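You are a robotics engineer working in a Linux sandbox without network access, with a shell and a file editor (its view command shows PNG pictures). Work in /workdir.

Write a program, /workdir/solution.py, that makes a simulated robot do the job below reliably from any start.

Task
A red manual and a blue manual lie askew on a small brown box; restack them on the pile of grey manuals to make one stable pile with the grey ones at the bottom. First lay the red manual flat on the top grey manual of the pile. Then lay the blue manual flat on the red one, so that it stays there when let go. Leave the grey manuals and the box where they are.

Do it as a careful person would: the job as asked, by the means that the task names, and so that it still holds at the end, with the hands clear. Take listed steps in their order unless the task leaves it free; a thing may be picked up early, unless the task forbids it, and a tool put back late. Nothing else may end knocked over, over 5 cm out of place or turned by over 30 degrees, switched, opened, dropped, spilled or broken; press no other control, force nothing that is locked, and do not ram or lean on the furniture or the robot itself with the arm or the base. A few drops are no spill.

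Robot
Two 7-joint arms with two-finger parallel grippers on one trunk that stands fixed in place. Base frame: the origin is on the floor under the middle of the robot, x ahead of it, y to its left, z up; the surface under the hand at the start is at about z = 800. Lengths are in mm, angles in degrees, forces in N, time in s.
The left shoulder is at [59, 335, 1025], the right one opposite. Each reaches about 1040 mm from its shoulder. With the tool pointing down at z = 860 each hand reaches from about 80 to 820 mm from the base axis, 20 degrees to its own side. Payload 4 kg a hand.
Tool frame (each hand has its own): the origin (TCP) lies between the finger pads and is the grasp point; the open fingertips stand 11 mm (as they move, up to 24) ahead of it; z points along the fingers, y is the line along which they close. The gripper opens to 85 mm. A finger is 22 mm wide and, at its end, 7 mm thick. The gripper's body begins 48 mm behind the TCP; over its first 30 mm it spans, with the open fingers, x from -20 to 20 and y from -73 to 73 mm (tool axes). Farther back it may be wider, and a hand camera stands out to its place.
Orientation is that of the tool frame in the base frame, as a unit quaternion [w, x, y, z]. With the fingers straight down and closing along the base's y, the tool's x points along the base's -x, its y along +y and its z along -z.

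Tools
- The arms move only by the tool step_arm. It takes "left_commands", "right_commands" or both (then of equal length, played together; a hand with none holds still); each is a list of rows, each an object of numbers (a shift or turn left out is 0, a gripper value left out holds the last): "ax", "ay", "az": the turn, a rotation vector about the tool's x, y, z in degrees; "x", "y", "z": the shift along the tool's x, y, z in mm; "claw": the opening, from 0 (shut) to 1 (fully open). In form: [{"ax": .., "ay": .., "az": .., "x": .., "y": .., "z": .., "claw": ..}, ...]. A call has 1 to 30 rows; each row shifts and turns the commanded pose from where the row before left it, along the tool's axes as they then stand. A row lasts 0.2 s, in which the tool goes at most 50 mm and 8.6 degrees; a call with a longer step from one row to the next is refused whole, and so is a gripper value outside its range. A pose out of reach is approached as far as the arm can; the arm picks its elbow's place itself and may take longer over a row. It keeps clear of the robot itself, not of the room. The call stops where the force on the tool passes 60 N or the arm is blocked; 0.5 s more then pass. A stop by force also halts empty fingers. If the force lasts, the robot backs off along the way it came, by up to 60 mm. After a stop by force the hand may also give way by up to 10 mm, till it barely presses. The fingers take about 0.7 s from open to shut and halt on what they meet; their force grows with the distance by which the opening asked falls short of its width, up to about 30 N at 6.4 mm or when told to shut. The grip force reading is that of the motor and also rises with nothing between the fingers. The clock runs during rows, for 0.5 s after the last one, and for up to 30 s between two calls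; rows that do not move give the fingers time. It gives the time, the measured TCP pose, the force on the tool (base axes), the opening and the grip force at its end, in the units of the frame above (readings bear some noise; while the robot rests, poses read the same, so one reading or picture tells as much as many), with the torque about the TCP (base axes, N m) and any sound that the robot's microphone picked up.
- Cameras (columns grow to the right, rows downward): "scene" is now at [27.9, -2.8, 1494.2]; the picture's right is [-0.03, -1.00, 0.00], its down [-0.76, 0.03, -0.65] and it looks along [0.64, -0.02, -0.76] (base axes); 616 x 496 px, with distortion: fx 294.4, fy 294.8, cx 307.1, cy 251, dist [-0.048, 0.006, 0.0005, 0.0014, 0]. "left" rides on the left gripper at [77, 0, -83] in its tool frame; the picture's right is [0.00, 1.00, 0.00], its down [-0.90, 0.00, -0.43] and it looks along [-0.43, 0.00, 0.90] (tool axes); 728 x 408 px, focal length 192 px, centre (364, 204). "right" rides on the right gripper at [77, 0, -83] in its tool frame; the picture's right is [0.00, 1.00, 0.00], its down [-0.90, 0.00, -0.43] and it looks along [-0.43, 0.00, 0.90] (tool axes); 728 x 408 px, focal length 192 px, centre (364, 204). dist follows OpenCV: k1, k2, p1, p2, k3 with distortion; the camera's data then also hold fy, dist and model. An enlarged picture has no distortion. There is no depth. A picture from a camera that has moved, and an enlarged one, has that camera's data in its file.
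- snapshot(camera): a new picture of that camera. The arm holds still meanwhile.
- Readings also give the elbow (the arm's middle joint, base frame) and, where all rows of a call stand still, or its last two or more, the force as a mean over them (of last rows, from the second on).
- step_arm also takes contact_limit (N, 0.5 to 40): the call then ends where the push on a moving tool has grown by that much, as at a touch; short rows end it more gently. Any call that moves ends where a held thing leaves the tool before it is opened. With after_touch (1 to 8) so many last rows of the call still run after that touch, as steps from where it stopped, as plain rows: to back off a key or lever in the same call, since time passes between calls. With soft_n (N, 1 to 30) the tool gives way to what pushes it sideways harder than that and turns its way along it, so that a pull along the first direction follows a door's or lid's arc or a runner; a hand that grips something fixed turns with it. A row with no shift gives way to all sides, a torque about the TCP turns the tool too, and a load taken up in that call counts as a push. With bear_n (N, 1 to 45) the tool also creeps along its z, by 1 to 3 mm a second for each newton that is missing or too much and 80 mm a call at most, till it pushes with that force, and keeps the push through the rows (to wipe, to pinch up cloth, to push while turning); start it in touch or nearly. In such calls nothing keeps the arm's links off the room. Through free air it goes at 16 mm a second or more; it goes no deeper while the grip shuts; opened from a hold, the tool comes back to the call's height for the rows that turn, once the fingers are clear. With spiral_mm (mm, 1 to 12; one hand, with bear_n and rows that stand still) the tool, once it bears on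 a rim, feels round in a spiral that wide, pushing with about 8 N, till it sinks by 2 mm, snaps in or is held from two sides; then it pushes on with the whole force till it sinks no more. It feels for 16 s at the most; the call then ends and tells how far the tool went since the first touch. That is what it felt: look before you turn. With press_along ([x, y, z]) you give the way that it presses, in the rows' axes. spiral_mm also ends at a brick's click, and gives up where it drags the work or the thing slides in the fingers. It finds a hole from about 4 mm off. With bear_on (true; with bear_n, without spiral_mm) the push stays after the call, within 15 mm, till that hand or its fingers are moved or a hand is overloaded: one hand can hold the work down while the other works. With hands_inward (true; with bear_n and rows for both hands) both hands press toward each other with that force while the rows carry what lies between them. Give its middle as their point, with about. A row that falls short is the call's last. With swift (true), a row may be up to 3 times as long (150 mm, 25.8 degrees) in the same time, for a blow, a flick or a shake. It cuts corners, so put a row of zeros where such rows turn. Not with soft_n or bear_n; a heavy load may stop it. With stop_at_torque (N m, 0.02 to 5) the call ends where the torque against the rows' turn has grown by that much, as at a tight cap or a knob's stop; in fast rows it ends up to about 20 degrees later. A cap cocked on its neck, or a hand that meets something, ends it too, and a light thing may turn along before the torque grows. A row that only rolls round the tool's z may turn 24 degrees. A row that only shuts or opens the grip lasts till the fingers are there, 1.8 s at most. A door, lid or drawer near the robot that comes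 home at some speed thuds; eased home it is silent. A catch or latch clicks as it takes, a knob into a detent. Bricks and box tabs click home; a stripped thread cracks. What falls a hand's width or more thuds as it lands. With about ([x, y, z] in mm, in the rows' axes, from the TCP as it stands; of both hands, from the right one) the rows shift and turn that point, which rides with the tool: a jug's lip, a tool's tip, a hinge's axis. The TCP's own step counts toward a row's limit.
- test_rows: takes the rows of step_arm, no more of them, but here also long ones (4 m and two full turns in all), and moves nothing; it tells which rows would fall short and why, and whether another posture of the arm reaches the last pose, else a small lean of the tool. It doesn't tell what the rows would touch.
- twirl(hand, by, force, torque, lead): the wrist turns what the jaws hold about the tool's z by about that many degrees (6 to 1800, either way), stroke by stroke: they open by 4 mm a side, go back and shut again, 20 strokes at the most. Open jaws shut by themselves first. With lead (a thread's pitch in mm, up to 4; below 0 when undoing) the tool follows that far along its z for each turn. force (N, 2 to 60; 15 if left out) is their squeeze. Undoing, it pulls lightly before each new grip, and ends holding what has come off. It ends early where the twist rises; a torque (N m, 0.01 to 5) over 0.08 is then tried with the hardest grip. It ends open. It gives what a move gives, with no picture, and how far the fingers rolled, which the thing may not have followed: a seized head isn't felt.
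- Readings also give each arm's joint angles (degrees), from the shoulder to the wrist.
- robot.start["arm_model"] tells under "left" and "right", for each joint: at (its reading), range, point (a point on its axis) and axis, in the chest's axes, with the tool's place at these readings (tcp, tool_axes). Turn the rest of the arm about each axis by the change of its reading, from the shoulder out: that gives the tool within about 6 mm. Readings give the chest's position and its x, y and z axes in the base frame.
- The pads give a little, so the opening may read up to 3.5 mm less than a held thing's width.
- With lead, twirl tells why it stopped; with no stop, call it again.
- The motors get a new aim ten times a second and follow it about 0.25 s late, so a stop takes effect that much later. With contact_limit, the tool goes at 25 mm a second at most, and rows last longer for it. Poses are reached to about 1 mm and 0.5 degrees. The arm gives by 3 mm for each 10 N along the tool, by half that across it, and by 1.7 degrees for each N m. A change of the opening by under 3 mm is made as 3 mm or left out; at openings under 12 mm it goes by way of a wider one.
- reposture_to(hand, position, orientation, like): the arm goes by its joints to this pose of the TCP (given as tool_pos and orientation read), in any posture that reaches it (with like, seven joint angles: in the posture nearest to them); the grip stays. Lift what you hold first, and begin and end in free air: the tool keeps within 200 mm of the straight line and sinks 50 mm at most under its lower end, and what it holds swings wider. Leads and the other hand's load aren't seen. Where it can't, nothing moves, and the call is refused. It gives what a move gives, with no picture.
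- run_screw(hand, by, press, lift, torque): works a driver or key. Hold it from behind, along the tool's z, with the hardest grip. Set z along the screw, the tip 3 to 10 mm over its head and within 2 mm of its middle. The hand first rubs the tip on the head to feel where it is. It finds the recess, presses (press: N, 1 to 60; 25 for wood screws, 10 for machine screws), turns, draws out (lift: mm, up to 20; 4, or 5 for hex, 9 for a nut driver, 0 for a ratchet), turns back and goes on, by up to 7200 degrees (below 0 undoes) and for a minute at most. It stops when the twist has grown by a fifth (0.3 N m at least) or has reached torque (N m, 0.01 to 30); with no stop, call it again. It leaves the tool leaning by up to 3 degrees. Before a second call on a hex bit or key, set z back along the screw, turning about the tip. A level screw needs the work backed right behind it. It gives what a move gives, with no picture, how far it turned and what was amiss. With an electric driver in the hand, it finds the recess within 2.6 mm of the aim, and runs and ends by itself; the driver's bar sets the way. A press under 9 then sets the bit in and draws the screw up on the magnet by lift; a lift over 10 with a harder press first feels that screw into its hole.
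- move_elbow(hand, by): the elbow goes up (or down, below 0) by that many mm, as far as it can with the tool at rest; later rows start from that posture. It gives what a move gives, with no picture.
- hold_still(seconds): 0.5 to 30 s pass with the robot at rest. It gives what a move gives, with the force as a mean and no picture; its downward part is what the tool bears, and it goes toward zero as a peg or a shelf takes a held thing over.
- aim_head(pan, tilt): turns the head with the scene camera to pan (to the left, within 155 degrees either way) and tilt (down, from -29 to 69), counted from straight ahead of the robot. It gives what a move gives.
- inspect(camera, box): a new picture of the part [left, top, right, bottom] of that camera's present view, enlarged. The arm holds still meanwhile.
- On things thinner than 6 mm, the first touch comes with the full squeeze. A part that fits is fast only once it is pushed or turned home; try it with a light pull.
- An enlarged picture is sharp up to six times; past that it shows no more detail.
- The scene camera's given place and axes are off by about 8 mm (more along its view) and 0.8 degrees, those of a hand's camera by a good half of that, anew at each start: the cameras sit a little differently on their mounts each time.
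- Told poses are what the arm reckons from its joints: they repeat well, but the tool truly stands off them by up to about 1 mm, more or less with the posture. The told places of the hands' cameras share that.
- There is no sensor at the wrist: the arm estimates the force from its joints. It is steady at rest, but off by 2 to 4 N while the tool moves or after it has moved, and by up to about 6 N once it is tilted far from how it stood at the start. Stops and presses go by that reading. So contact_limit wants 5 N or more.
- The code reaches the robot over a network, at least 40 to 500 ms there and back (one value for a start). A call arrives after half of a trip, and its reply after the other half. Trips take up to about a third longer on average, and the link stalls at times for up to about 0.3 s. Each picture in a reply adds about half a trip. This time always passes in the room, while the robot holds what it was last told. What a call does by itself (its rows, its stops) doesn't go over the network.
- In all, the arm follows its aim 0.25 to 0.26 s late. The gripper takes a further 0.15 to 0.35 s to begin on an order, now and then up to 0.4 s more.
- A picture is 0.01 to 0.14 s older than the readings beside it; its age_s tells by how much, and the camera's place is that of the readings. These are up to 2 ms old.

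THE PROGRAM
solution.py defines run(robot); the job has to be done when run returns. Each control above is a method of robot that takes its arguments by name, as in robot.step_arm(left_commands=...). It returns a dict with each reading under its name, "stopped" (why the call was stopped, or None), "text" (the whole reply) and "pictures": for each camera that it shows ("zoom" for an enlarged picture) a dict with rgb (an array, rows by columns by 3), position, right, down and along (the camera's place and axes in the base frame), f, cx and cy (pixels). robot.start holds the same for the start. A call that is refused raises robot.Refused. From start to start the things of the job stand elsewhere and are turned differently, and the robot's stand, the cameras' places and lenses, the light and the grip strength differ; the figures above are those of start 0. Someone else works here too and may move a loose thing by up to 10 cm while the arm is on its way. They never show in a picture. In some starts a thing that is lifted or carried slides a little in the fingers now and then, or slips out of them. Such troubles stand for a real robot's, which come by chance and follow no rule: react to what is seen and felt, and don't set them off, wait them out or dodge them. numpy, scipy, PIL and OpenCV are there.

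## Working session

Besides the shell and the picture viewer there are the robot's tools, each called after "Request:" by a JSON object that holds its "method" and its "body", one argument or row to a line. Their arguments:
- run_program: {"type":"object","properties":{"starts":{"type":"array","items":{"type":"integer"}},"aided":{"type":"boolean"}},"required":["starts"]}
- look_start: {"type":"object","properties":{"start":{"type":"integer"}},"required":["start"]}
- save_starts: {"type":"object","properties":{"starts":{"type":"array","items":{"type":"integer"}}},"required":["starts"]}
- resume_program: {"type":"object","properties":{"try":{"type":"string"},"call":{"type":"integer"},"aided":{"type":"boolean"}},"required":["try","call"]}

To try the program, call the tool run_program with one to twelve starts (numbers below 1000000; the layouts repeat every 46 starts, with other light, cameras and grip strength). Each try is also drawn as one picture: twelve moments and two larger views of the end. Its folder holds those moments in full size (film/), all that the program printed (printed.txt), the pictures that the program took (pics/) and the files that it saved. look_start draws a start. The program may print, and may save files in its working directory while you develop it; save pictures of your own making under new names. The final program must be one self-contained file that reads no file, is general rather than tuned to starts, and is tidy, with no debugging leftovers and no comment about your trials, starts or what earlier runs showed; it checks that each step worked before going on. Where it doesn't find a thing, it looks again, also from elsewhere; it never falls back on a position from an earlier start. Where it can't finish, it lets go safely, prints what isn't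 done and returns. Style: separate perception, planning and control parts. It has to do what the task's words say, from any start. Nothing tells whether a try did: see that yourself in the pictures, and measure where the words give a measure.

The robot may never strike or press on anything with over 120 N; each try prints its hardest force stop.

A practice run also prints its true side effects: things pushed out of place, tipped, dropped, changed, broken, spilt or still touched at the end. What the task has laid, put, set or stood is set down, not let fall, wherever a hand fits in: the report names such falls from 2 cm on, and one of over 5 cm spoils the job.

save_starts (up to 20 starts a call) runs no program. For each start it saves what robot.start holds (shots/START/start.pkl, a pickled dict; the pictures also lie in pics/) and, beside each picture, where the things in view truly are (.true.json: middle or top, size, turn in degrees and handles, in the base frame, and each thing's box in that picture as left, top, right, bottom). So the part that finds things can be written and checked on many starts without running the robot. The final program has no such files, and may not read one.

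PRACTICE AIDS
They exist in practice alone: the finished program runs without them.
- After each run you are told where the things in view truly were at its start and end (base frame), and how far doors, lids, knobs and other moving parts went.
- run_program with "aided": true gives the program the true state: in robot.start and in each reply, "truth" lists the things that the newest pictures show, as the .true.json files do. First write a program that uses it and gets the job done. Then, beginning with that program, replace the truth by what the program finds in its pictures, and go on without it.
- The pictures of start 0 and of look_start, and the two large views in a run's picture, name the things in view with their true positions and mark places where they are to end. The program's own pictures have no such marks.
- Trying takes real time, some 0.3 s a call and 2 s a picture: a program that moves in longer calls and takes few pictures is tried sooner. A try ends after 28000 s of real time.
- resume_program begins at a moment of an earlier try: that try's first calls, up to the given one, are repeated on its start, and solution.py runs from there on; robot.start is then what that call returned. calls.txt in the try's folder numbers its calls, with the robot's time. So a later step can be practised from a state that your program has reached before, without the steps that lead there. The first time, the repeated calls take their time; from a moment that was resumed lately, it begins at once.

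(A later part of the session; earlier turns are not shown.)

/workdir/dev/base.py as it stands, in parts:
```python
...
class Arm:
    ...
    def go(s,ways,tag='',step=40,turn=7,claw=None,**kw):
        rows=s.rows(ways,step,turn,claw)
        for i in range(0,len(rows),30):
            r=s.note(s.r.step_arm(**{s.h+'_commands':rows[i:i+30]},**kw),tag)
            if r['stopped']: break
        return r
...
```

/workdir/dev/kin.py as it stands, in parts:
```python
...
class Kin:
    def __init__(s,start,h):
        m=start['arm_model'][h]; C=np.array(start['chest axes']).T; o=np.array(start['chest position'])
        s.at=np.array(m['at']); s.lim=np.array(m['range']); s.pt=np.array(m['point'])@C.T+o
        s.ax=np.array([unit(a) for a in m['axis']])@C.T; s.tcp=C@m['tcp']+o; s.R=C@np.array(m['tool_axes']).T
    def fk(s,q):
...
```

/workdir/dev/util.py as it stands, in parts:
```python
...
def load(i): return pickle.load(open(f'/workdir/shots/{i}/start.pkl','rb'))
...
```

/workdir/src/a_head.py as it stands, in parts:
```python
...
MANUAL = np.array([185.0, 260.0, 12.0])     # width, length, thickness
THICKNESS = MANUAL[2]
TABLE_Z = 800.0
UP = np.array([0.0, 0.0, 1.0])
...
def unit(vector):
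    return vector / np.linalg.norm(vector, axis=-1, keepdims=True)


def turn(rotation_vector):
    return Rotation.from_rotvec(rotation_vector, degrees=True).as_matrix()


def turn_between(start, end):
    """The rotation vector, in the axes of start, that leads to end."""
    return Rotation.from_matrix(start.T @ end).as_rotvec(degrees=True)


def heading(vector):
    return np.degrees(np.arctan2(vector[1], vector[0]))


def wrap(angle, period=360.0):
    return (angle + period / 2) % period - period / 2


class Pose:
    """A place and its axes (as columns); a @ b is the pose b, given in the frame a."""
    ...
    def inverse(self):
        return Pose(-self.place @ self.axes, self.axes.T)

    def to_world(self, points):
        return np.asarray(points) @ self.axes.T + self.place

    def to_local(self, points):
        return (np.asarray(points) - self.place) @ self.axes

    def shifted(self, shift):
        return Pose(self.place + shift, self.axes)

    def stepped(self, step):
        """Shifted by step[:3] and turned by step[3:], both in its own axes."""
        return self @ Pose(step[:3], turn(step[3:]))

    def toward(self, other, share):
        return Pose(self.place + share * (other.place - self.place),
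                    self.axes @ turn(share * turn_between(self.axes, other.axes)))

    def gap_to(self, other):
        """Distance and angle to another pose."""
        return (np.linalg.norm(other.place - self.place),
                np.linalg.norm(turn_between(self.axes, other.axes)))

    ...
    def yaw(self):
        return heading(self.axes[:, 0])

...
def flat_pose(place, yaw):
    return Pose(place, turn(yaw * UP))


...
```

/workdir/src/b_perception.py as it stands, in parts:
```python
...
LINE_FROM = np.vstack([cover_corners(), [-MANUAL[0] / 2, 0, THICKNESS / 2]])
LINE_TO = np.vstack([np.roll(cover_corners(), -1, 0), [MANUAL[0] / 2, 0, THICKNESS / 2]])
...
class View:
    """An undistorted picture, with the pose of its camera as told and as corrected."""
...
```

View /workdir/tmp/m.png

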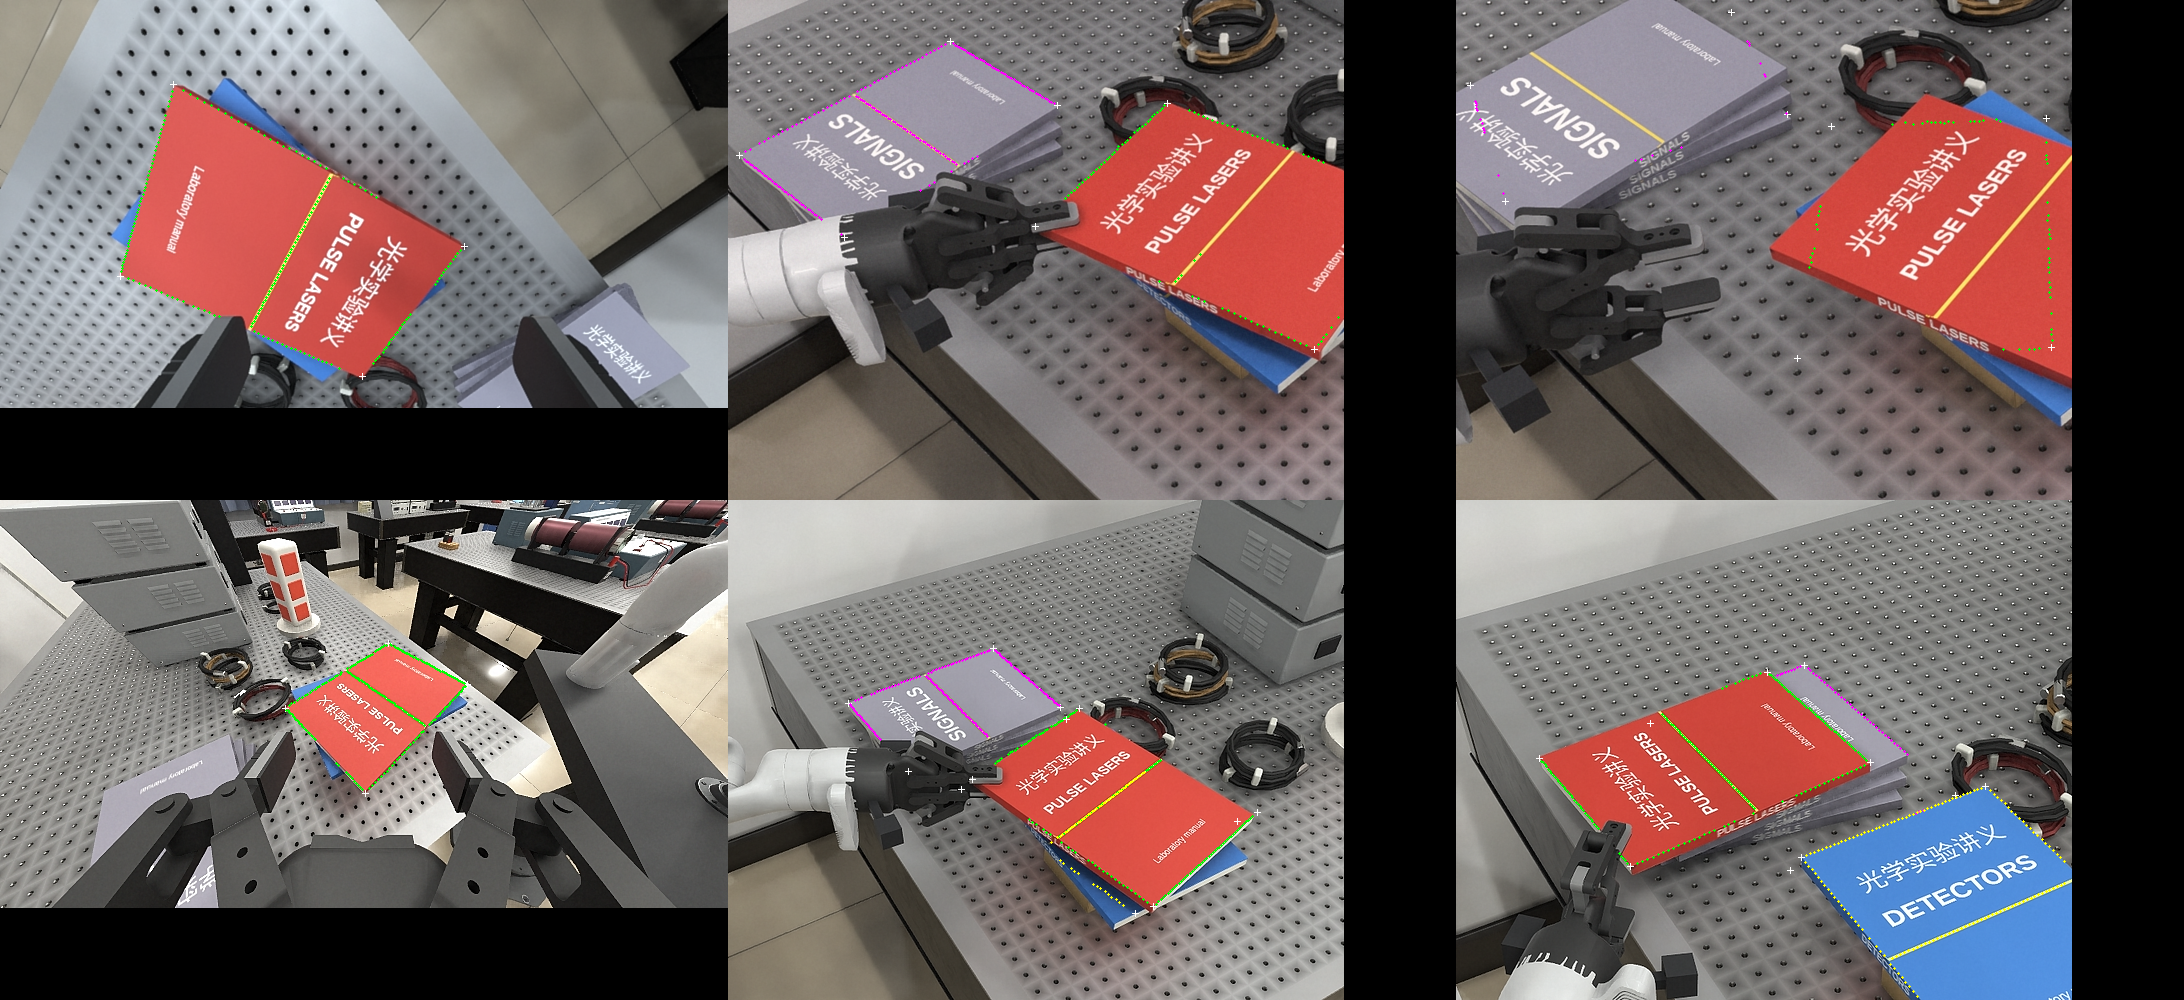

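```bash
cd /workdir/src; cat > d_planning.py <<'E'
# ================================================================ planning

Block = namedtuple("Block", "pose size")
# hold: the tool in the manual's frame. resting: the manual as it is let go.
Setdown = namedtuple("Setdown", "resting touching opening")
Push = namedtuple("Push", "start end")

BOX_FOOTPRINT = np.array([124.0, 104.0])
PILE_SPREAD = np.array([15.0, 10.0, 0.0])   # how far each grey manual may jut out below the next
FULL_OPENING = 85.0
APPROACH_OPENING = 44.0
STAND_OFF = 65.0        # the hand comes in and draws out over this length
HOVER_Z = 1050.0        # height at which the empty hand travels
PAD_WIDTH, PAD_LENGTH = 22.0, 37.5


def tool_axes(direction, pitch=0.0):
    """Fingers along direction, sloping down by pitch, one above the other; camera to the right."""
    slope = np.radians(pitch)
    along = turn(direction * UP) @ [np.cos(slope), 0, -np.sin(slope)]
    right = turn(direction * UP) @ [0, -1, 0]
    return np.column_stack([right, np.cross(along, right), along])


def finger_swing(opening):
    """The angle (rad) of the fingers' links, and how far the tips stand ahead of the TCP."""
    link, rest = np.hypot(37, 44), np.arctan2(37, 44)
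    angle = np.arcsin((opening / 2 - 5.7) / link)
    return rest - angle, link * np.cos(angle) - 33


def rod(start, end, radius, widths):
    """Balls (x, y, z, radius) along a link that runs between two (y, z) places."""
    count = int(np.hypot(*np.subtract(end, start)) / max(radius, 5)) + 2
    return [(x, y, z, radius) for y, z in np.linspace(start, end, count) for x in widths]


BODY = np.array(rod((0, -88), (0, -150), 39, [0]) + rod((0, -165), (0, -320), 47, [0]) +
                rod((-22, -56), (22, -56), 8, [-12, 0, 12]) +           # palm
                rod((0, -92), (0, -98), 22, [60, 86]) +                 # hand camera
                rod((-34, -152), (34, -152), 17, [50, 66]))             # wrist camera


def hand_balls(opening):
    """The hand at this opening, as balls in the tool's frame."""
    swing, tip = finger_swing(opening)
    face = opening / 2
    knuckle = (30.6 + 31.5 * np.cos(swing) + 6.1 * np.sin(swing),
               -83.1 + 31.5 * np.sin(swing) - 6.1 * np.cos(swing))
    finger = np.array(
        rod((face, tip), (face, tip - PAD_LENGTH), 0, [-11, -5.5, 0, 5.5, 11]) +
        rod((face + 7.5, tip), (face + 7.5, tip - PAD_LENGTH), 0, [-11, -5.5, 0, 5.5, 11]) +
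        rod((face + 14, tip - 5), (face + 14, tip - 40), 0, [-7, 0, 7]) +
        rod((face + 7.5, tip - 44.5), (13.2, -77), 6, [-13.5, 0, 13.5]) +
        rod((face + 25.5, tip - 51), knuckle, 6, [-8, 8]))
    return np.vstack([finger, finger * [1, -1, 1, 1], BODY])


def manual_balls():
    """Points around a manual's lower and upper rim, as balls in its frame."""
    rim = np.vstack([np.linspace(a, b, 24) for a, b in zip(LINE_FROM[:4], LINE_TO[:4])])
    return np.column_stack([np.vstack([rim, rim * [1, 1, -1]]), np.zeros(2 * len(rim))])


def room(balls, poses, blocks):
    """The least gap between the balls, at any of the poses, and the blocks."""
    points = np.vstack([pose.to_world(balls[:, :3]) for pose in poses])
    radii = np.tile(balls[:, 3], len(poses))
    least = np.inf
    for block in blocks:
        beyond = np.abs(block.pose.to_local(points)) - block.size / 2
        gaps = np.linalg.norm(np.maximum(beyond, 0), axis=1) + np.minimum(beyond.max(1), 0)
        least = min(least, (gaps - radii).min())
    return least


TABLE = Block(Pose([0, 0, TABLE_Z - 500]), np.array([9000, 9000, 1000.0]))


def pile_blocks(top):
    """The top grey manual and those under it, which may lie a little askew."""
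    layers = max(1, round((top.place[2] + THICKNESS / 2 - TABLE_Z) / THICKNESS))
    return [Block(top.shifted(-layer * THICKNESS * UP), MANUAL + 2 * layer * PILE_SPREAD)
            for layer in range(layers)]


def box_block(manual):
    """The box that carries this manual."""
    height = manual.place[2] - THICKNESS / 2 - TABLE_Z
    return Block(manual.shifted(-(height + THICKNESS) / 2 * UP), np.append(BOX_FOOTPRINT, height))


class ArmModel:
    """The joints of one arm, in the base frame."""

    def __init__(self, start, side):
        model = start["arm_model"][side]
        chest = Pose(start["chest position"], np.transpose(start["chest axes"]))
        self.at = np.array(model["at"])
        self.low, self.high = np.transpose(model["range"])
        self.points = chest.to_world(model["point"])
        self.axes = unit(np.array(model["axis"]) @ chest.axes.T)
        self.tool = chest @ Pose(model["tcp"], np.transpose(model["tool_axes"]))
        self.shoulder, elbow, wrist = self.points[[1, 3, 5]]
        self.upper_arm, self.forearm, self.hand = np.linalg.norm(
            [elbow - self.shoulder, wrist - elbow, self.tool.place - wrist], axis=1)

    def forward(self, joints):
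        """The tool's pose and the elbow's place at these joint angles."""
        moved = [Pose(np.zeros(3))]
        for point, axes in zip(self.points, turn(self.axes * (joints - self.at)[:, None])):
            moved.append(moved[-1] @ Pose(point - axes @ point, axes))
        return moved[-1] @ self.tool, moved[3].to_world(self.points[3])

    def strain(self, places, directions):
        """How hard it is to put the TCP at places, pointing along directions, with the
        elbow up: 0 is easy, 1 or more is at the end of the arm's or the wrist's range."""
        line = places - self.hand * directions - self.shoulder
        span = np.linalg.norm(line, axis=-1, keepdims=True)
        ahead = (self.upper_arm ** 2 - self.forearm ** 2 + span ** 2) / (2 * span)
        rise = np.sqrt(np.maximum(self.upper_arm ** 2 - ahead ** 2, 0))
        line = line / span
        forearm = unit((span - ahead) * line - rise * unit(UP - line * line[..., 2:]))
        bend = np.degrees(np.arccos(np.clip((forearm * directions).sum(-1), -1, 1)))
        span = span[..., 0]
        return np.max([(span - (self.upper_arm + self.forearm - 110)) / 90, (370 - span) / 90,
                       (bend - 92) / 22, (32 - bend) / 22, 0 * span], axis=0)

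    def strain_at(self, *poses):
        return max(self.strain(pose.place, pose.axes[:, 2]) for pose in poses)

    def posture(self, pose):
        """Joint angles for this pose, with the elbow up and the wrist bent backward."""
        line = pose.place - self.hand * pose.axes[:, 2] - self.shoulder
        sideways = wrap(heading(line) - heading(pose.axes[:, 2]))
        seed = np.array([-heading(line), 50, 0, 95, np.clip(1.3 * sideways, -100, 100), -80, 50])

        def residuals(joints):
            tool, _ = self.forward(joints)
            return np.concatenate([tool.place - pose.place, 5 * turn_between(tool.axes, pose.axes),
                                   [0.05 * joints[2]], 0.002 * (joints - seed)])

        return least_squares(residuals, seed, bounds=(self.low + 3, self.high - 3)).x


def pinch_candidates():
    """Ways to pinch a manual by its faces, in its frame, with the leverage of its weight."""
    tip = finger_swing(THICKNESS)[1]
    places, directions = [], []
    for start, end in zip(LINE_FROM[:4] * [1, 1, 0], LINE_TO[:4] * [1, 1, 0]):
        inward = heading(np.cross(UP, end - start))
        length = np.linalg.norm(end - start)
        for along in np.concatenate([[0, 4, 8], np.linspace(14, length - 14, 11), length - [8, 4, 0]]):
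            for slant in np.arange(-42, 43, 6.0):
                direction = turn((inward + slant) * UP)[:, 0]
                for depth in np.arange(24, 46, 3.0):
                    places.append(start + unit(end - start) * along + (depth - tip) * direction)
                    directions.append(direction)
    places, directions = np.array(places), np.array(directions)
    # The weight prises the pads apart about the ends of the chord that points at the middle.
    middles = places + (tip - PAD_LENGTH / 2) * directions
    offsets = np.arange(-22, 22.5, 1.0)[:, None] * unit(middles)[:, None]
    chord = middles[:, None] + offsets
    on_pad = ((np.abs((offsets * directions[:, None]).sum(2)) <= PAD_LENGTH / 2) &
              (np.abs(np.cross(offsets, directions[:, None])[..., 2]) <= PAD_WIDTH / 2) &
              (np.abs(chord[..., :2]) <= MANUAL[:2] / 2).all(2))
    arm = np.where(on_pad, np.linalg.norm(chord, axis=2), np.inf).min(1)
    return places, directions, arm / np.maximum(on_pad.sum(1), 1)


def squared_on(support, yaw):
    """The pose of a manual lying square on support, turned the way nearest to yaw."""
    return flat_pose(support.place + THICKNESS * UP, yaw + wrap(support.yaw - yaw, 180))


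def drawn_back(tool, length=STAND_OFF):
    return tool.shifted(-length * unit(tool.axes[:, 2] * [1, 1, 0]))


def plan_setdown(model, hold, goal, blocks):
    """How to let go of a manual, held at hold, so that it lies flat as near to goal as the
    lower finger allows. The manual is sloped so that the knuckles stay off the table."""
    rise = max(8.0, TABLE_Z + 66 - (goal.place[2] - THICKNESS / 2))
    opening = min(THICKNESS + 2 * (rise + 2), FULL_OPENING)
    pull_back = finger_swing(THICKNESS)[1] - finger_swing(opening)[1]
    shut, opened, rim = hand_balls(THICKNESS), hand_balls(opening), manual_balls()
    others = [block for block in blocks if block.pose.place[2] > goal.place[2] - THICKNESS / 2]
    for overhang in np.arange(25, 81, 5.0):
        for axis in (1, 0):
            half = MANUAL[axis] / 2
            if half - overhang < 42 or abs(hold.place[axis]) < half - 45:
                continue
            outward = np.sign(hold.place[axis]) * np.eye(3)[axis]
            resting = goal @ Pose(overhang * outward)
            hinge = -half * outward - THICKNESS / 2 * UP
            slope = np.degrees(np.arcsin(rise / (2 * half)))
            touching = resting @ Pose(hinge, turn(slope * np.cross(outward, UP))) @ Pose(-hinge)
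            # The opening fingers draw the manual back with them.
            touching = drawn_back(touching @ hold, -pull_back) @ hold.inverse()
            tool = touching @ hold
            way_out = [drawn_back(tool, length) for length in (0, 15, 30, 50)]
            if (model.strain_at(tool, way_out[-1]) < 1 and room(shut, [tool], blocks) > 4 and
                    room(opened, way_out, blocks) > 5 and room(opened, [tool], [TABLE]) > 1 and
                    room(rim, [touching], others) > 3):
                return Setdown(resting, touching, opening)
    return None


def plan_pinch(model, manual, support, blocks, blocks_later):
    """The best hold on a manual that can be taken here and let go on support.

    Returns the hold and the pose in which the manual is to lie, or None.
    """
    places, directions, leverage = pinch_candidates()
    here = model.strain(manual.to_world(places), directions @ manual.axes.T)
    here = np.maximum(here, model.strain(manual.to_world(places - STAND_OFF * directions),
                                         directions @ manual.axes.T))
    options = []
    for flip in (0, 180):
        goal = squared_on(support, support.yaw + flip)
        there = model.strain(goal.to_world(places - 60 * directions) + 25 * UP,
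                             directions @ goal.axes.T)
        swing = abs(wrap(goal.yaw - manual.yaw))
        cost = leverage + 1.5 * (here ** 2 + there ** 2) + swing / 180
        usable = np.flatnonzero((here < 1) & (there < 1) & (leverage < 6))
        options += [(cost[index], index, goal) for index in usable]
    options.sort(key=lambda option: option[0])
    shut, opened = hand_balls(THICKNESS), hand_balls(APPROACH_OPENING)
    best, best_cost = None, np.inf
    for cost, index, goal in options:
        if cost >= best_cost:
            break
        hold = Pose(places[index], tool_axes(heading(directions[index])))
        tool = manual @ hold
        back = drawn_back(tool)
        way_in = [tool, tool.toward(back, 0.3), tool.toward(back, 0.6), back, back.shifted(50 * UP)]
        if (room(shut, [tool], blocks) < 5 or room(BODY, [tool], [Block(manual, MANUAL)]) < 10 or
                room(opened, way_in, blocks + [TABLE]) < 7):
            continue
        setdown = plan_setdown(model, hold, goal, blocks_later)
        if setdown:
            cost += max(0.0, goal.gap_to(setdown.resting)[0] - 50) / 25
            if cost < best_cost:
                best, best_cost = (hold, goal), cost
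    return best


def plan_carry(manual, setdown, blocks):
    """Poses of the carried manual: where it waits over the pile, and the way down from there."""
    rim = manual_balls()
    others = [block for block in blocks if block.pose.place[2] > setdown.resting.place[2]]
    above = setdown.touching.shifted(10 * UP)
    sides = [np.zeros(3)] + [length * side * setdown.resting.axes[:, 0]
                             for length in (15, 30, 45) for side in (1, -1)]
    for side in sides:
        high = flat_pose([*(setdown.resting.place + side)[:2], manual.place[2]], setdown.resting.yaw)
        low = above.shifted(side)
        if room(rim, [high.toward(low, share) for share in np.linspace(0, 1, 12)], others) > 10:
            break
    return high, [low, above]


def plan_push(model, manual, goal, blocks):
    """One stroke of the shut fingertips on a flat manual's edge that brings it toward goal."""
    offset = manual.to_local(goal.place) * [1, 1, 0]
    twist = np.radians(wrap(goal.yaw - manual.yaw, 180))
    gyration = (MANUAL[:2] ** 2).sum() / 12 * 0.9
    balls = hand_balls(0.0)
    tips = balls[balls[:, 2] > 15, :3]
    best, best_cost = None, np.linalg.norm([*offset[:2], 100 * twist]) - 2
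    for axis in (0, 1):
        inward = np.sign(offset[axis]) * np.eye(3)[axis]
        across = np.cross(UP, inward)
        ahead = offset @ inward
        if ahead < 3:
            continue
        # The tips hold on the edge within a cone; a line of push off the middle turns the manual.
        shift = ahead * inward + np.clip(offset @ across, -0.4 * ahead, 0.4 * ahead) * across
        edge = -MANUAL[axis] / 2 * inward
        spot = (np.cross(edge, shift)[2] - gyration * twist) / ahead
        limit = MANUAL[1 - axis] / 2 - 30
        contact = edge + np.clip(spot, -limit, limit) * across
        turned = np.cross(contact, shift)[2] / gyration
        after = manual.stepped([*shift, 0, 0, np.degrees(turned)])
        left_over = np.linalg.norm([*(offset - shift)[:2], 100 * (twist - turned)])
        normal = manual.axes @ inward
        for pitch in (30, 45, 60):
            for slant in (0, 15, -15, 30, -30, 45, -45, 60, -60):
                axes = tool_axes(heading(normal) + slant, pitch)
                lead = tips @ axes.T @ normal
                foremost = axes @ tips[lead > lead.max() - 0.5].mean(0)
                touch, end = (Pose(pose.to_world(contact + (THICKNESS / 2 - 1) * UP) - foremost, axes)
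                              for pose in (manual, after))
                start = touch.shifted(-16 * normal)
                strain = model.strain_at(start, end)
                cost = left_over + 2 * strain ** 2 + abs(slant) / 60 + (pitch - 30) / 30
                if (strain < 1 and cost < best_cost and
                        room(balls, [start.shifted(60 * UP), start, touch, end], blocks + [TABLE]) > 2):
                    best, best_cost = Push(start, end), cost
    return best


E
cat > e_control.py <<'E'
# ================================================================ control

class Arm:
    """Moves one arm. All arms share the robot's latest readings."""

    LOWEST_ELBOW = 990.0

    def __init__(self, robot, side, readings):
        self.robot, self.side, self.readings = robot, side, readings
        self.model = ArmModel(robot.start, side)

    def read(self, name):
        return self.readings[f"{self.side}_{name}"]

    @property
    def pose(self):
        w, x, y, z = self.read("orientation")
        return Pose(self.read("tool_pos"), Rotation.from_quat([x, y, z, w]).as_matrix())

    @property
    def opening(self):
        return self.read("gripper_width")

    def call(self, control, **arguments):
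        """Run one of the robot's controls; returns why it was stopped, or None."""
        reply = control(**arguments)
        self.readings.update(reply)
        return reply["stopped"]

    def play(self, rows, **options):
        return self.call(self.robot.step_arm, **{f"{self.side}_commands": rows}, **options)

    def move(self, goal, speed=150.0, spin=35.0, **options):
        """Go straight to a pose, easing in and out; returns why it was stopped, or None."""
        start = self.pose
        distance, angle = start.gap_to(goal)
        count = int(np.ceil(max(distance / speed, angle / spin, 0.05) * 5 * np.pi / 2))
        shares = (1 - np.cos(np.linspace(0, np.pi, count + 1)[1:])) / 2
        path = [start.toward(goal, share) for share in shares] + [goal]
        while path:
            batch, path = (path, []) if len(path) <= 30 else (path[:20], path[20:])
            rows = []
            for before, after in zip([self.pose] + batch, batch):
                step = [*before.to_local(after.place), *turn_between(before.axes, after.axes)]
                rows.append(dict(zip(("x", "y", "z", "ax", "ay", "az"), map(float, step))))
            stopped = self.play(rows, **options) or self.keep_elbow_up()
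            if stopped:
                return stopped
        return None

    def keep_elbow_up(self):
        if self.read("elbow")[2] < self.LOWEST_ELBOW:
            return self.call(self.robot.move_elbow, hand=self.side, by=150)
        return None

    def travel(self, goal):
        """Take the empty hand to a pose high above the table, in a posture with the elbow up."""
        here = self.pose
        if here.place[2] < HOVER_Z - 10:
            self.move(here.shifted((HOVER_Z - here.place[2]) * UP))
        x, y, z, w = map(float, Rotation.from_matrix(goal.axes).as_quat())
        return self.call(self.robot.reposture_to, hand=self.side, position=goal.place.tolist(),
                         orientation=[w, x, y, z], like=self.model.posture(goal).tolist())

    def open_to(self, opening, stages=1):
        widths = np.linspace(self.opening, opening, stages + 1)[1:]
        return self.play([{"claw": float(np.clip(w / FULL_OPENING, 0, 1))} for w in widths])


E
cd ../dev; cat > tp.py <<'E'
import json,pickle,time,sys
exec(''.join(open('/workdir/src/'+f).read() for f in ['a_head.py','b_perception.py','d_planning.py']))
def truth(i):
    T={}
    for c in ['scene','left','right']:
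        for t in json.load(open(f'../shots/{i}/pics/000_{c}.true.json'))['things']:
            if t['name']=='lab manual': T[t['centre'][2]]=flat_pose(t['centre'],t['yaw'])
    return T[903],T[891],T[830]
np.set_printoptions(suppress=True,precision=1,linewidth=200)
if __name__=='__main__':
  for i in map(int,sys.argv[1:]):
    s=pickle.load(open(f'../shots/{i}/start.pkl','rb')); M=ArmModel(s,'left'); red,blue,grey=truth(i)
    b=[Block(blue,MANUAL),box_block(blue)]+pile_blocks(grey)
    r2=squared_on(grey,0); b2=[box_block(blue),Block(r2,MANUAL)]+pile_blocks(grey)
    for name,m,sup,B in (('red',red,grey,b),('blue',blue,r2,b2)):
        t=time.time(); p=plan_pinch(M,m,sup,B,B); t=time.time()-t
        if not p: print(i,name,'NONE',t); continue
        hold,goal=p; sd=plan_setdown(M,hold,goal,B); tool=m@hold; t2=sd.touching@hold
        P,D,Lv=pinch_candidates(); k=np.argmin(np.linalg.norm(P-hold.place,axis=1)+np.linalg.norm(D-hold.axes[:,2],axis=1))
        pu=plan_push(M,sd.resting,goal,B)
        print(i,name,'hold',hold.place[:2],round(heading(hold.axes[:,2])),'lev %.1f'%Lv[k],'pick %d s%.1f'%(heading(tool.axes[:,2]),M.strain_at(tool)),'place %d s%.1f'%(heading(t2.axes[:,2]),M.strain_at(t2)),'over',goal.to_local(sd.resting.place)[:2],'tilt %.1f'%sd.touching.tilt,'w',sd.opening,'push',pu and '%d %d s%.1f'%(heading(pu.end.axes[:,2]),np.degrees(np.arcsin(-pu.end.axes[2,2])),M.strain_at(pu.end)),'t %.1f'%t)
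E
python3 tp.py 0 1 2 3 4 5 6 7 9 10 11 13 16 21 25 28
```

```text
0 red hold [-87.5 113.8] -24 lev 3.0 pick -53 s0.0 place 25 s0.0 over [-0. 50.] tilt 6.6 w 76.0 push -40 29 s0.0 t 0.3
0 blue hold [-76.5  85.7] -24 lev 2.2 pick -69 s0.0 place 24 s0.0 over [-50.  -0.] tilt 5.6 w 52.0 push 49 29 s0.0 t 0.2
1 red hold [-87.5 113.8] -24 lev 3.0 pick -53 s0.3 place 25 s0.0 over [-0. 50.] tilt 6.6 w 76.0 push -40 29 s0.0 t 0.2
1 blue hold [-76.5  85.7] -24 lev 2.2 pick -69 s0.0 place 24 s0.0 over [-50.  -0.] tilt 5.6 w 52.0 push 49 29 s0.0 t 0.2
2 red hold [-87.5 113.8] -24 lev 3.0 pick -53 s0.0 place 25 s0.0 over [-0. 50.] tilt 6.6 w 76.0 push -40 29 s0.0 t 0.2
2 blue hold [   8.3 -111.3] 66 lev 2.0 pick 20 s0.0 place -65 s0.0 over [  0. -50.] tilt 4.0 w 52.0 push -41 29 s0.0 t 0.2
3 red hold [-87.5 113.8] -24 lev 3.0 pick -53 s0.0 place 25 s0.0 over [-0. 50.] tilt 6.6 w 76.0 push -25 29 s0.0 t 0.3
3 blue hold [-76.5  85.7] -24 lev 2.2 pick -69 s0.0 place 24 s0.0 over [-50.  -0.] tilt 5.6 w 52.0 push 34 29 s0.0 t 0.2
4 red hold [-87.5 113.8] -24 lev 3.0 pick -53 s0.0 place 25 s0.1 over [-0. 50.] tilt 6.6 w 76.0 push -40 29 s0.0 t 0.2
4 blue hold [   8.3 -111.3] 66 lev 2.0 pick 20 s0.0 place -65 s0.0 over [  0. -50.] tilt 4.0 w 52.0 push -41 29 s0.0 t 0.2
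5 red hold [-87.5 113.8] -24 lev 3.0 pick -99 s0.0 place -19 s0.0 over [-0. 50.] tilt 6.6 w 76.0 push -41 29 s0.6 t 0.3
5 blue hold [-81.6  89.2] -18 lev 2.2 pick -107 s0.6 place -14 s0.0 over [-45.   0.] tilt 5.6 w 52.0 push -11 30 s0.7 t 0.2
6 red hold [-87.5 113.8] -24 lev 3.0 pick -53 s0.0 place 25 s0.5 over [-0. 50.] tilt 6.6 w 76.0 push -40 29 s0.0 t 0.2
6 blue hold [   8.3 -111.3] 66 lev 2.0 pick 20 s0.0 place -65 s0.1 over [  0. -50.] tilt 4.0 w 52.0 push -41 29 s0.0 t 0.2
7 red hold [-87.5 113.8] -24 lev 3.0 pick -53 s0.0 place 25 s0.0 over [-0. 50.] tilt 6.6 w 76.0 push -10 29 s0.2 t 0.3
7 blue hold [-76.5  85.7] -24 lev 2.2 pick -69 s0.0 place 24 s0.0 over [-50.  -0.] tilt 5.6 w 52.0 push 19 29 s0.3 t 0.2
9 red hold [-87.5 113.8] -24 lev 3.0 pick -53 s0.0 place 25 s0.0 over [-0. 50.] tilt 6.6 w 76.0 push -10 29 s0.2 t 0.3
9 blue hold [-76.5  85.7] -24 lev 2.2 pick -69 s0.0 place 24 s0.0 over [-50.  -0.] tilt 5.6 w 52.0 push 34 29 s0.5 t 0.2
10 red hold [-87.5 113.8] -24 lev 3.0 pick -53 s0.0 place 25 s0.2 over [-0. 50.] tilt 6.6 w 76.0 push -40 29 s0.0 t 0.2
10 blue hold [  21.1 -113.3] 72 lev 2.1 pick 26 s0.0 place -59 s0.0 over [  0. -50.] tilt 4.0 w 52.0 push -41 29 s0.0 t 0.2
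11 red hold [-87.5 113.8] -24 lev 3.0 pick -53 s0.0 place 25 s0.5 over [-0. 50.] tilt 6.6 w 76.0 push -40 29 s0.0 t 0.2
11 blue hold [   8.3 -111.3] 66 lev 2.0 pick 20 s0.0 place -65 s0.0 over [  0. -50.] tilt 4.0 w 52.0 push -41 29 s0.0 t 0.2
13 red hold [-87.5 113.8] -24 lev 3.0 pick -53 s0.0 place 25 s0.0 over [-0. 50.] tilt 6.6 w 76.0 push -40 29 s0.2 t 0.3
13 blue hold [-76.5  85.7] -24 lev 2.2 pick -69 s0.0 place 24 s0.0 over [-50.  -0.] tilt 5.6 w 52.0 push 34 29 s0.3 t 0.2
16 red hold [-87.5 113.8] -24 lev 3.0 pick -53 s0.0 place 25 s0.1 over [-0. 50.] tilt 6.6 w 76.0 push -40 29 s0.0 t 0.2
16 blue hold [   8.3 -111.3] 66 lev 2.0 pick 20 s0.0 place -65 s0.0 over [  0. -50.] tilt 4.0 w 52.0 push -41 29 s0.0 t 0.2
21 red hold [-87.5 113.8] -24 lev 3.0 pick -53 s0.3 place 25 s0.0 over [-0. 50.] tilt 6.6 w 76.0 push -25 29 s0.0 t 0.3
21 blue hold [-76.5  85.7] -24 lev 2.2 pick -69 s0.0 place 24 s0.0 over [-50.  -0.] tilt 5.6 w 52.0 push 49 29 s0.3 t 0.2
25 red hold [-87.5 113.8] -24 lev 3.0 pick -53 s0.0 place 25 s0.0 over [-0. 50.] tilt 6.6 w 76.0 push -10 29 s0.0 t 0.3
25 blue hold [-76.5  85.7] -24 lev 2.2 pick -69 s0.0 place 24 s0.0 over [-50.  -0.] tilt 5.6 w 52.0 push 34 29 s0.4 t 0.2
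28 red hold [-87.5 113.8] -24 lev 3.0 pick -53 s0.3 place 25 s0.5 over [-0. 50.] tilt 6.6 w 76.0 push -40 29 s0.0 t 0.2
28 blue hold [   8.3 -111.3] 66 lev 2.0 pick 20 s0.0 place -65 s0.0 over [  0. -50.] tilt 4.0 w 52.0 push -41 29 s0.0 t 0.2
```

```bash
cd /workdir; cat > dev/logwrap.py <<'E'


# ---- development only: logs every call
import json as _json
class _Logged:
    def __init__(s, robot):
        s._r = robot; s.start = robot.start; s.Refused = robot.Refused; s.log = open('log.jsonl', 'w'); s.truth = robot.start.get('truth'); s.n = 0
    def __getattr__(s, name):
        f = getattr(s._r, name)
        def call(**kw):
            r = f(**kw); s.n += 1
            if r.get('pictures') and 'truth' in r: s.truth = r['truth']
            rec = {k: v for k, v in r.items() if k not in ('pictures', 'text', 'arm_model')}
            rec.update(call=name, n=s.n, kw={k: (len(v) if k.endswith('commands') else v) for k, v in kw.items()}, pic={c: [p['f'], p['cx'], p['cy']] for c, p in (r.get('pictures') or {}).items()}, text=r['text'][:300])
            s.log.write(_json.dumps(rec, default=lambda a: np.asarray(a).tolist()) + '\n'); s.log.flush()
            if 'left_tool_pos' in r:
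                h = 'right' if kw.get('hand') == 'right' or 'right_commands' in kw else 'left'
                extra = [l for l in r['text'].split('\n') if not l.startswith(('left', 'right', 'clock', 'chest', 'head'))]
                print(f"  #{s.n} {name[:6]} {h[0]} t{r['clock']} p{r[h+'_tool_pos']} F{r[h+'_force']} w{r[h+'_gripper_width']}/{r[h+'_gripper_force']} q{[round(a) for a in r[h+'_joint angles']]} e{r[h+'_elbow']}", r['stopped'] or '', extra or '')
            elif 'truth' in r:
                print(f"  #{s.n} {name[:6]} {kw.get('camera')}", ' '.join(f"{t['centre']}{t['yaw']}/{t['tilt']}".replace('.0', '').replace(' ', '') for t in r['truth'] if t['name'] == 'lab manual' and (t['centre'][2] > 825 or t['yaw'] not in (42, 35))))
            return r
        return call
_run = run
def run(robot):
    np.set_printoptions(suppress=True, precision=1, linewidth=200)
    _run(_Logged(robot))
E
cat > dev/aided_job.py <<'E'
def zoom(robot,camera,pose,centre,radius,f,c):
    l=pose.to_local(centre); u=np.array(c)+f*l[:2]/l[2]; s=f*radius/np.linalg.norm(l)
    size=(616,496) if camera=='scene' else (728,408)
    box=[max(0,int(u[0]-s)),max(0,int(u[1]-s*.8)),min(size[0],int(u[0]+s)),min(size[1],int(u[1]+s*.8))]
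    return robot.inspect(camera=camera,box=box)
def run(robot):
    rd=dict(robot.start); L=Arm(robot,'left',rd); R=Arm(robot,'right',rd)
    sc=robot.start['pictures']['scene']; S=View(sc,np.zeros(6))
    def scene(c,r=230): return zoom(robot,'scene',S.told,c,r,sc['f'],(sc['cx'],sc['cy']))
    CAM=Pose([77,0,-83],np.column_stack([[0,1,0],unit(np.array([-.902,0,-.431])),unit(np.array([-.431,0,.902]))]))
    def hand(c,r=230): return zoom(robot,'left',L.pose@CAM,c,r,192.5,(364,204))
    def mans(r): return [t for t in r['truth'] if t['name']=='lab manual']
    def fp(t): return flat_pose(t['centre'],t['yaw'])
    def near(r,p): return min(mans(r),key=lambda t:np.linalg.norm((t['centre']-p.place)*[1,1,6])+3*abs(wrap(t['yaw']-p.yaw,180)))
    def track(p):
        t=near(scene(p.place),p); q=flat_pose(t['centre'],p.yaw+wrap(t['yaw']-p.yaw,180))
        if p.gap_to(q)[0]>8: print('MOVED',p.place,q.place,q.yaw)
        return q
    down=np.diag([-1.,1,-1])
    R.move(Pose([300,-480,1200],turn(-35*UP)@down),250,40); L.move(Pose([280,520,1150],turn(20*UP)@down),250,40)
    r=robot.inspect(camera='scene',box=[0,0,616,496]); print(r['text'])
    ms=sorted(mans(r),key=lambda t:-t['centre'][2]); W=dict(red=fp(ms[0]),blue=fp(ms[1]),grey=fp(ms[2]))
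    W['red']=track(W['red']); W['grey']=track(W['grey'])
    az=heading(W['red'].place-L.model.shoulder); c=W['red'].place
    L.move(Pose(np.r_[c[:2],1090]-40*turn(az*UP)[:,0],turn(az*UP)@down),250,40); hand(c); 
    for name,on in (('red','grey'),('blue','red')):
        def blocks(): return pile_blocks(W['grey'])+[box]+[Block(W[o],MANUAL) for o in ('red','blue') if o!=name]
        for attempt in range(3):
            box=box_block(W['blue'])
            hold,goal=plan_pinch(L.model,W[name],W[on],blocks(),blocks())
            tool=W[name]@hold; back=drawn_back(tool); h=heading(tool.axes[:,2])
            if attempt==0 and name=='red':
                d=turn(h*UP)[:,0]; hov=np.r_[(W[name].place-130*d)[:2],1050]
                L.travel(Pose(hov,tool_axes(h,35)@turn(-90*UP))); hand(W['red'].place); hand(W['grey'].place)
                L.move(Pose(np.r_[back.place[:2],1050],tool_axes(h,30))); hand(W['red'].place); scene(W['red'].place)
            elif attempt==0: L.travel(Pose(np.r_[back.place[:2],1050],tool_axes(h,15)))
            L.open_to(APPROACH_OPENING); L.move(back.shifted(50*UP)); L.move(back)
            new=track(W[name])
            if new.gap_to(W[name])[0]<3: break
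            r=scene(new.place,450); ms=sorted(mans(r),key=lambda t:-t['centre'][2]); W[name]=new
            if name=='red': W['blue']=fp(ms[1])
            L.move(back.shifted(100*UP))
        L.move(tool.shifted(UP),60,contact_limit=12); L.open_to(0)
        m=track(W[name]); hold=Pose((m.inverse()@L.pose).place*[1,1,0],hold.axes)
        if L.move(tool.shifted(22*UP),50): scene(m.place,450); return
        m=track(L.pose@hold.inverse()); W[on]=track(W[on]); goal=squared_on(W[on],goal.yaw)
        sd=plan_setdown(L.model,hold,goal,blocks()); high,ways=plan_carry(m,sd,blocks())
        for s in np.linspace(0,1,4)[1:]:
            if L.move(m.toward(high,s)@hold,120,25): scene(m.toward(high,s).place,450); return
        r=scene(goal.place,280); p=L.pose@hold.inverse(); t=near(r,p); q=flat_pose(t['centre'],p.yaw+wrap(t['yaw']-p.yaw,180)); print('IN HAND',p.to_local(q.place),wrap(q.yaw-p.yaw),t['tilt'])
        n=near(r,W[on])
        if np.linalg.norm(n['centre']-W[on].place)>5: print('SUPPORT MOVED',n); return
        if p.gap_to(q)[0]>8:
            hh=q.inverse()@L.pose; hold=Pose(hh.place*[1,1,0],tool_axes(heading(hh.axes[:,2]))); sd=plan_setdown(L.model,hold,goal,blocks()); high,ways=plan_carry(m,sd,blocks())
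        for w in ways:
            if L.move(w@hold,60,12): scene(goal.place,450); return
        scene(goal.place,280)
        L.move((sd.touching@hold).shifted(1*UP),20,contact_limit=12); L.open_to(sd.opening,3)
        L.move(drawn_back(L.pose,50),60); L.move(L.pose.shifted(50*UP)); L.open_to(0)
        W[name]=track(sd.resting); print('RESTING',sd.resting.to_local(W[name].place),wrap(W[name].yaw-sd.resting.yaw))
        for k in range(2):
            pu=plan_push(L.model,W[name],goal,blocks())
            if not pu: break
            L.move(pu.start.shifted(50*UP)); L.move(pu.start,80); L.move(pu.end,40,contact_limit=15); L.move(pu.start.toward(pu.end,.3).shifted(15*UP),80); L.move(L.pose.shifted(35*UP))
            W[name]=track(goal); print('PUSHED',goal.to_local(W[name].place),wrap(W[name].yaw-goal.yaw))
        L.move(drawn_back(L.pose,60).shifted(100*UP))
E
cat src/a_head.py src/b_perception.py src/d_planning.py src/e_control.py dev/aided_job.py dev/logwrap.py > solution.py
```

```text
(no output)
```

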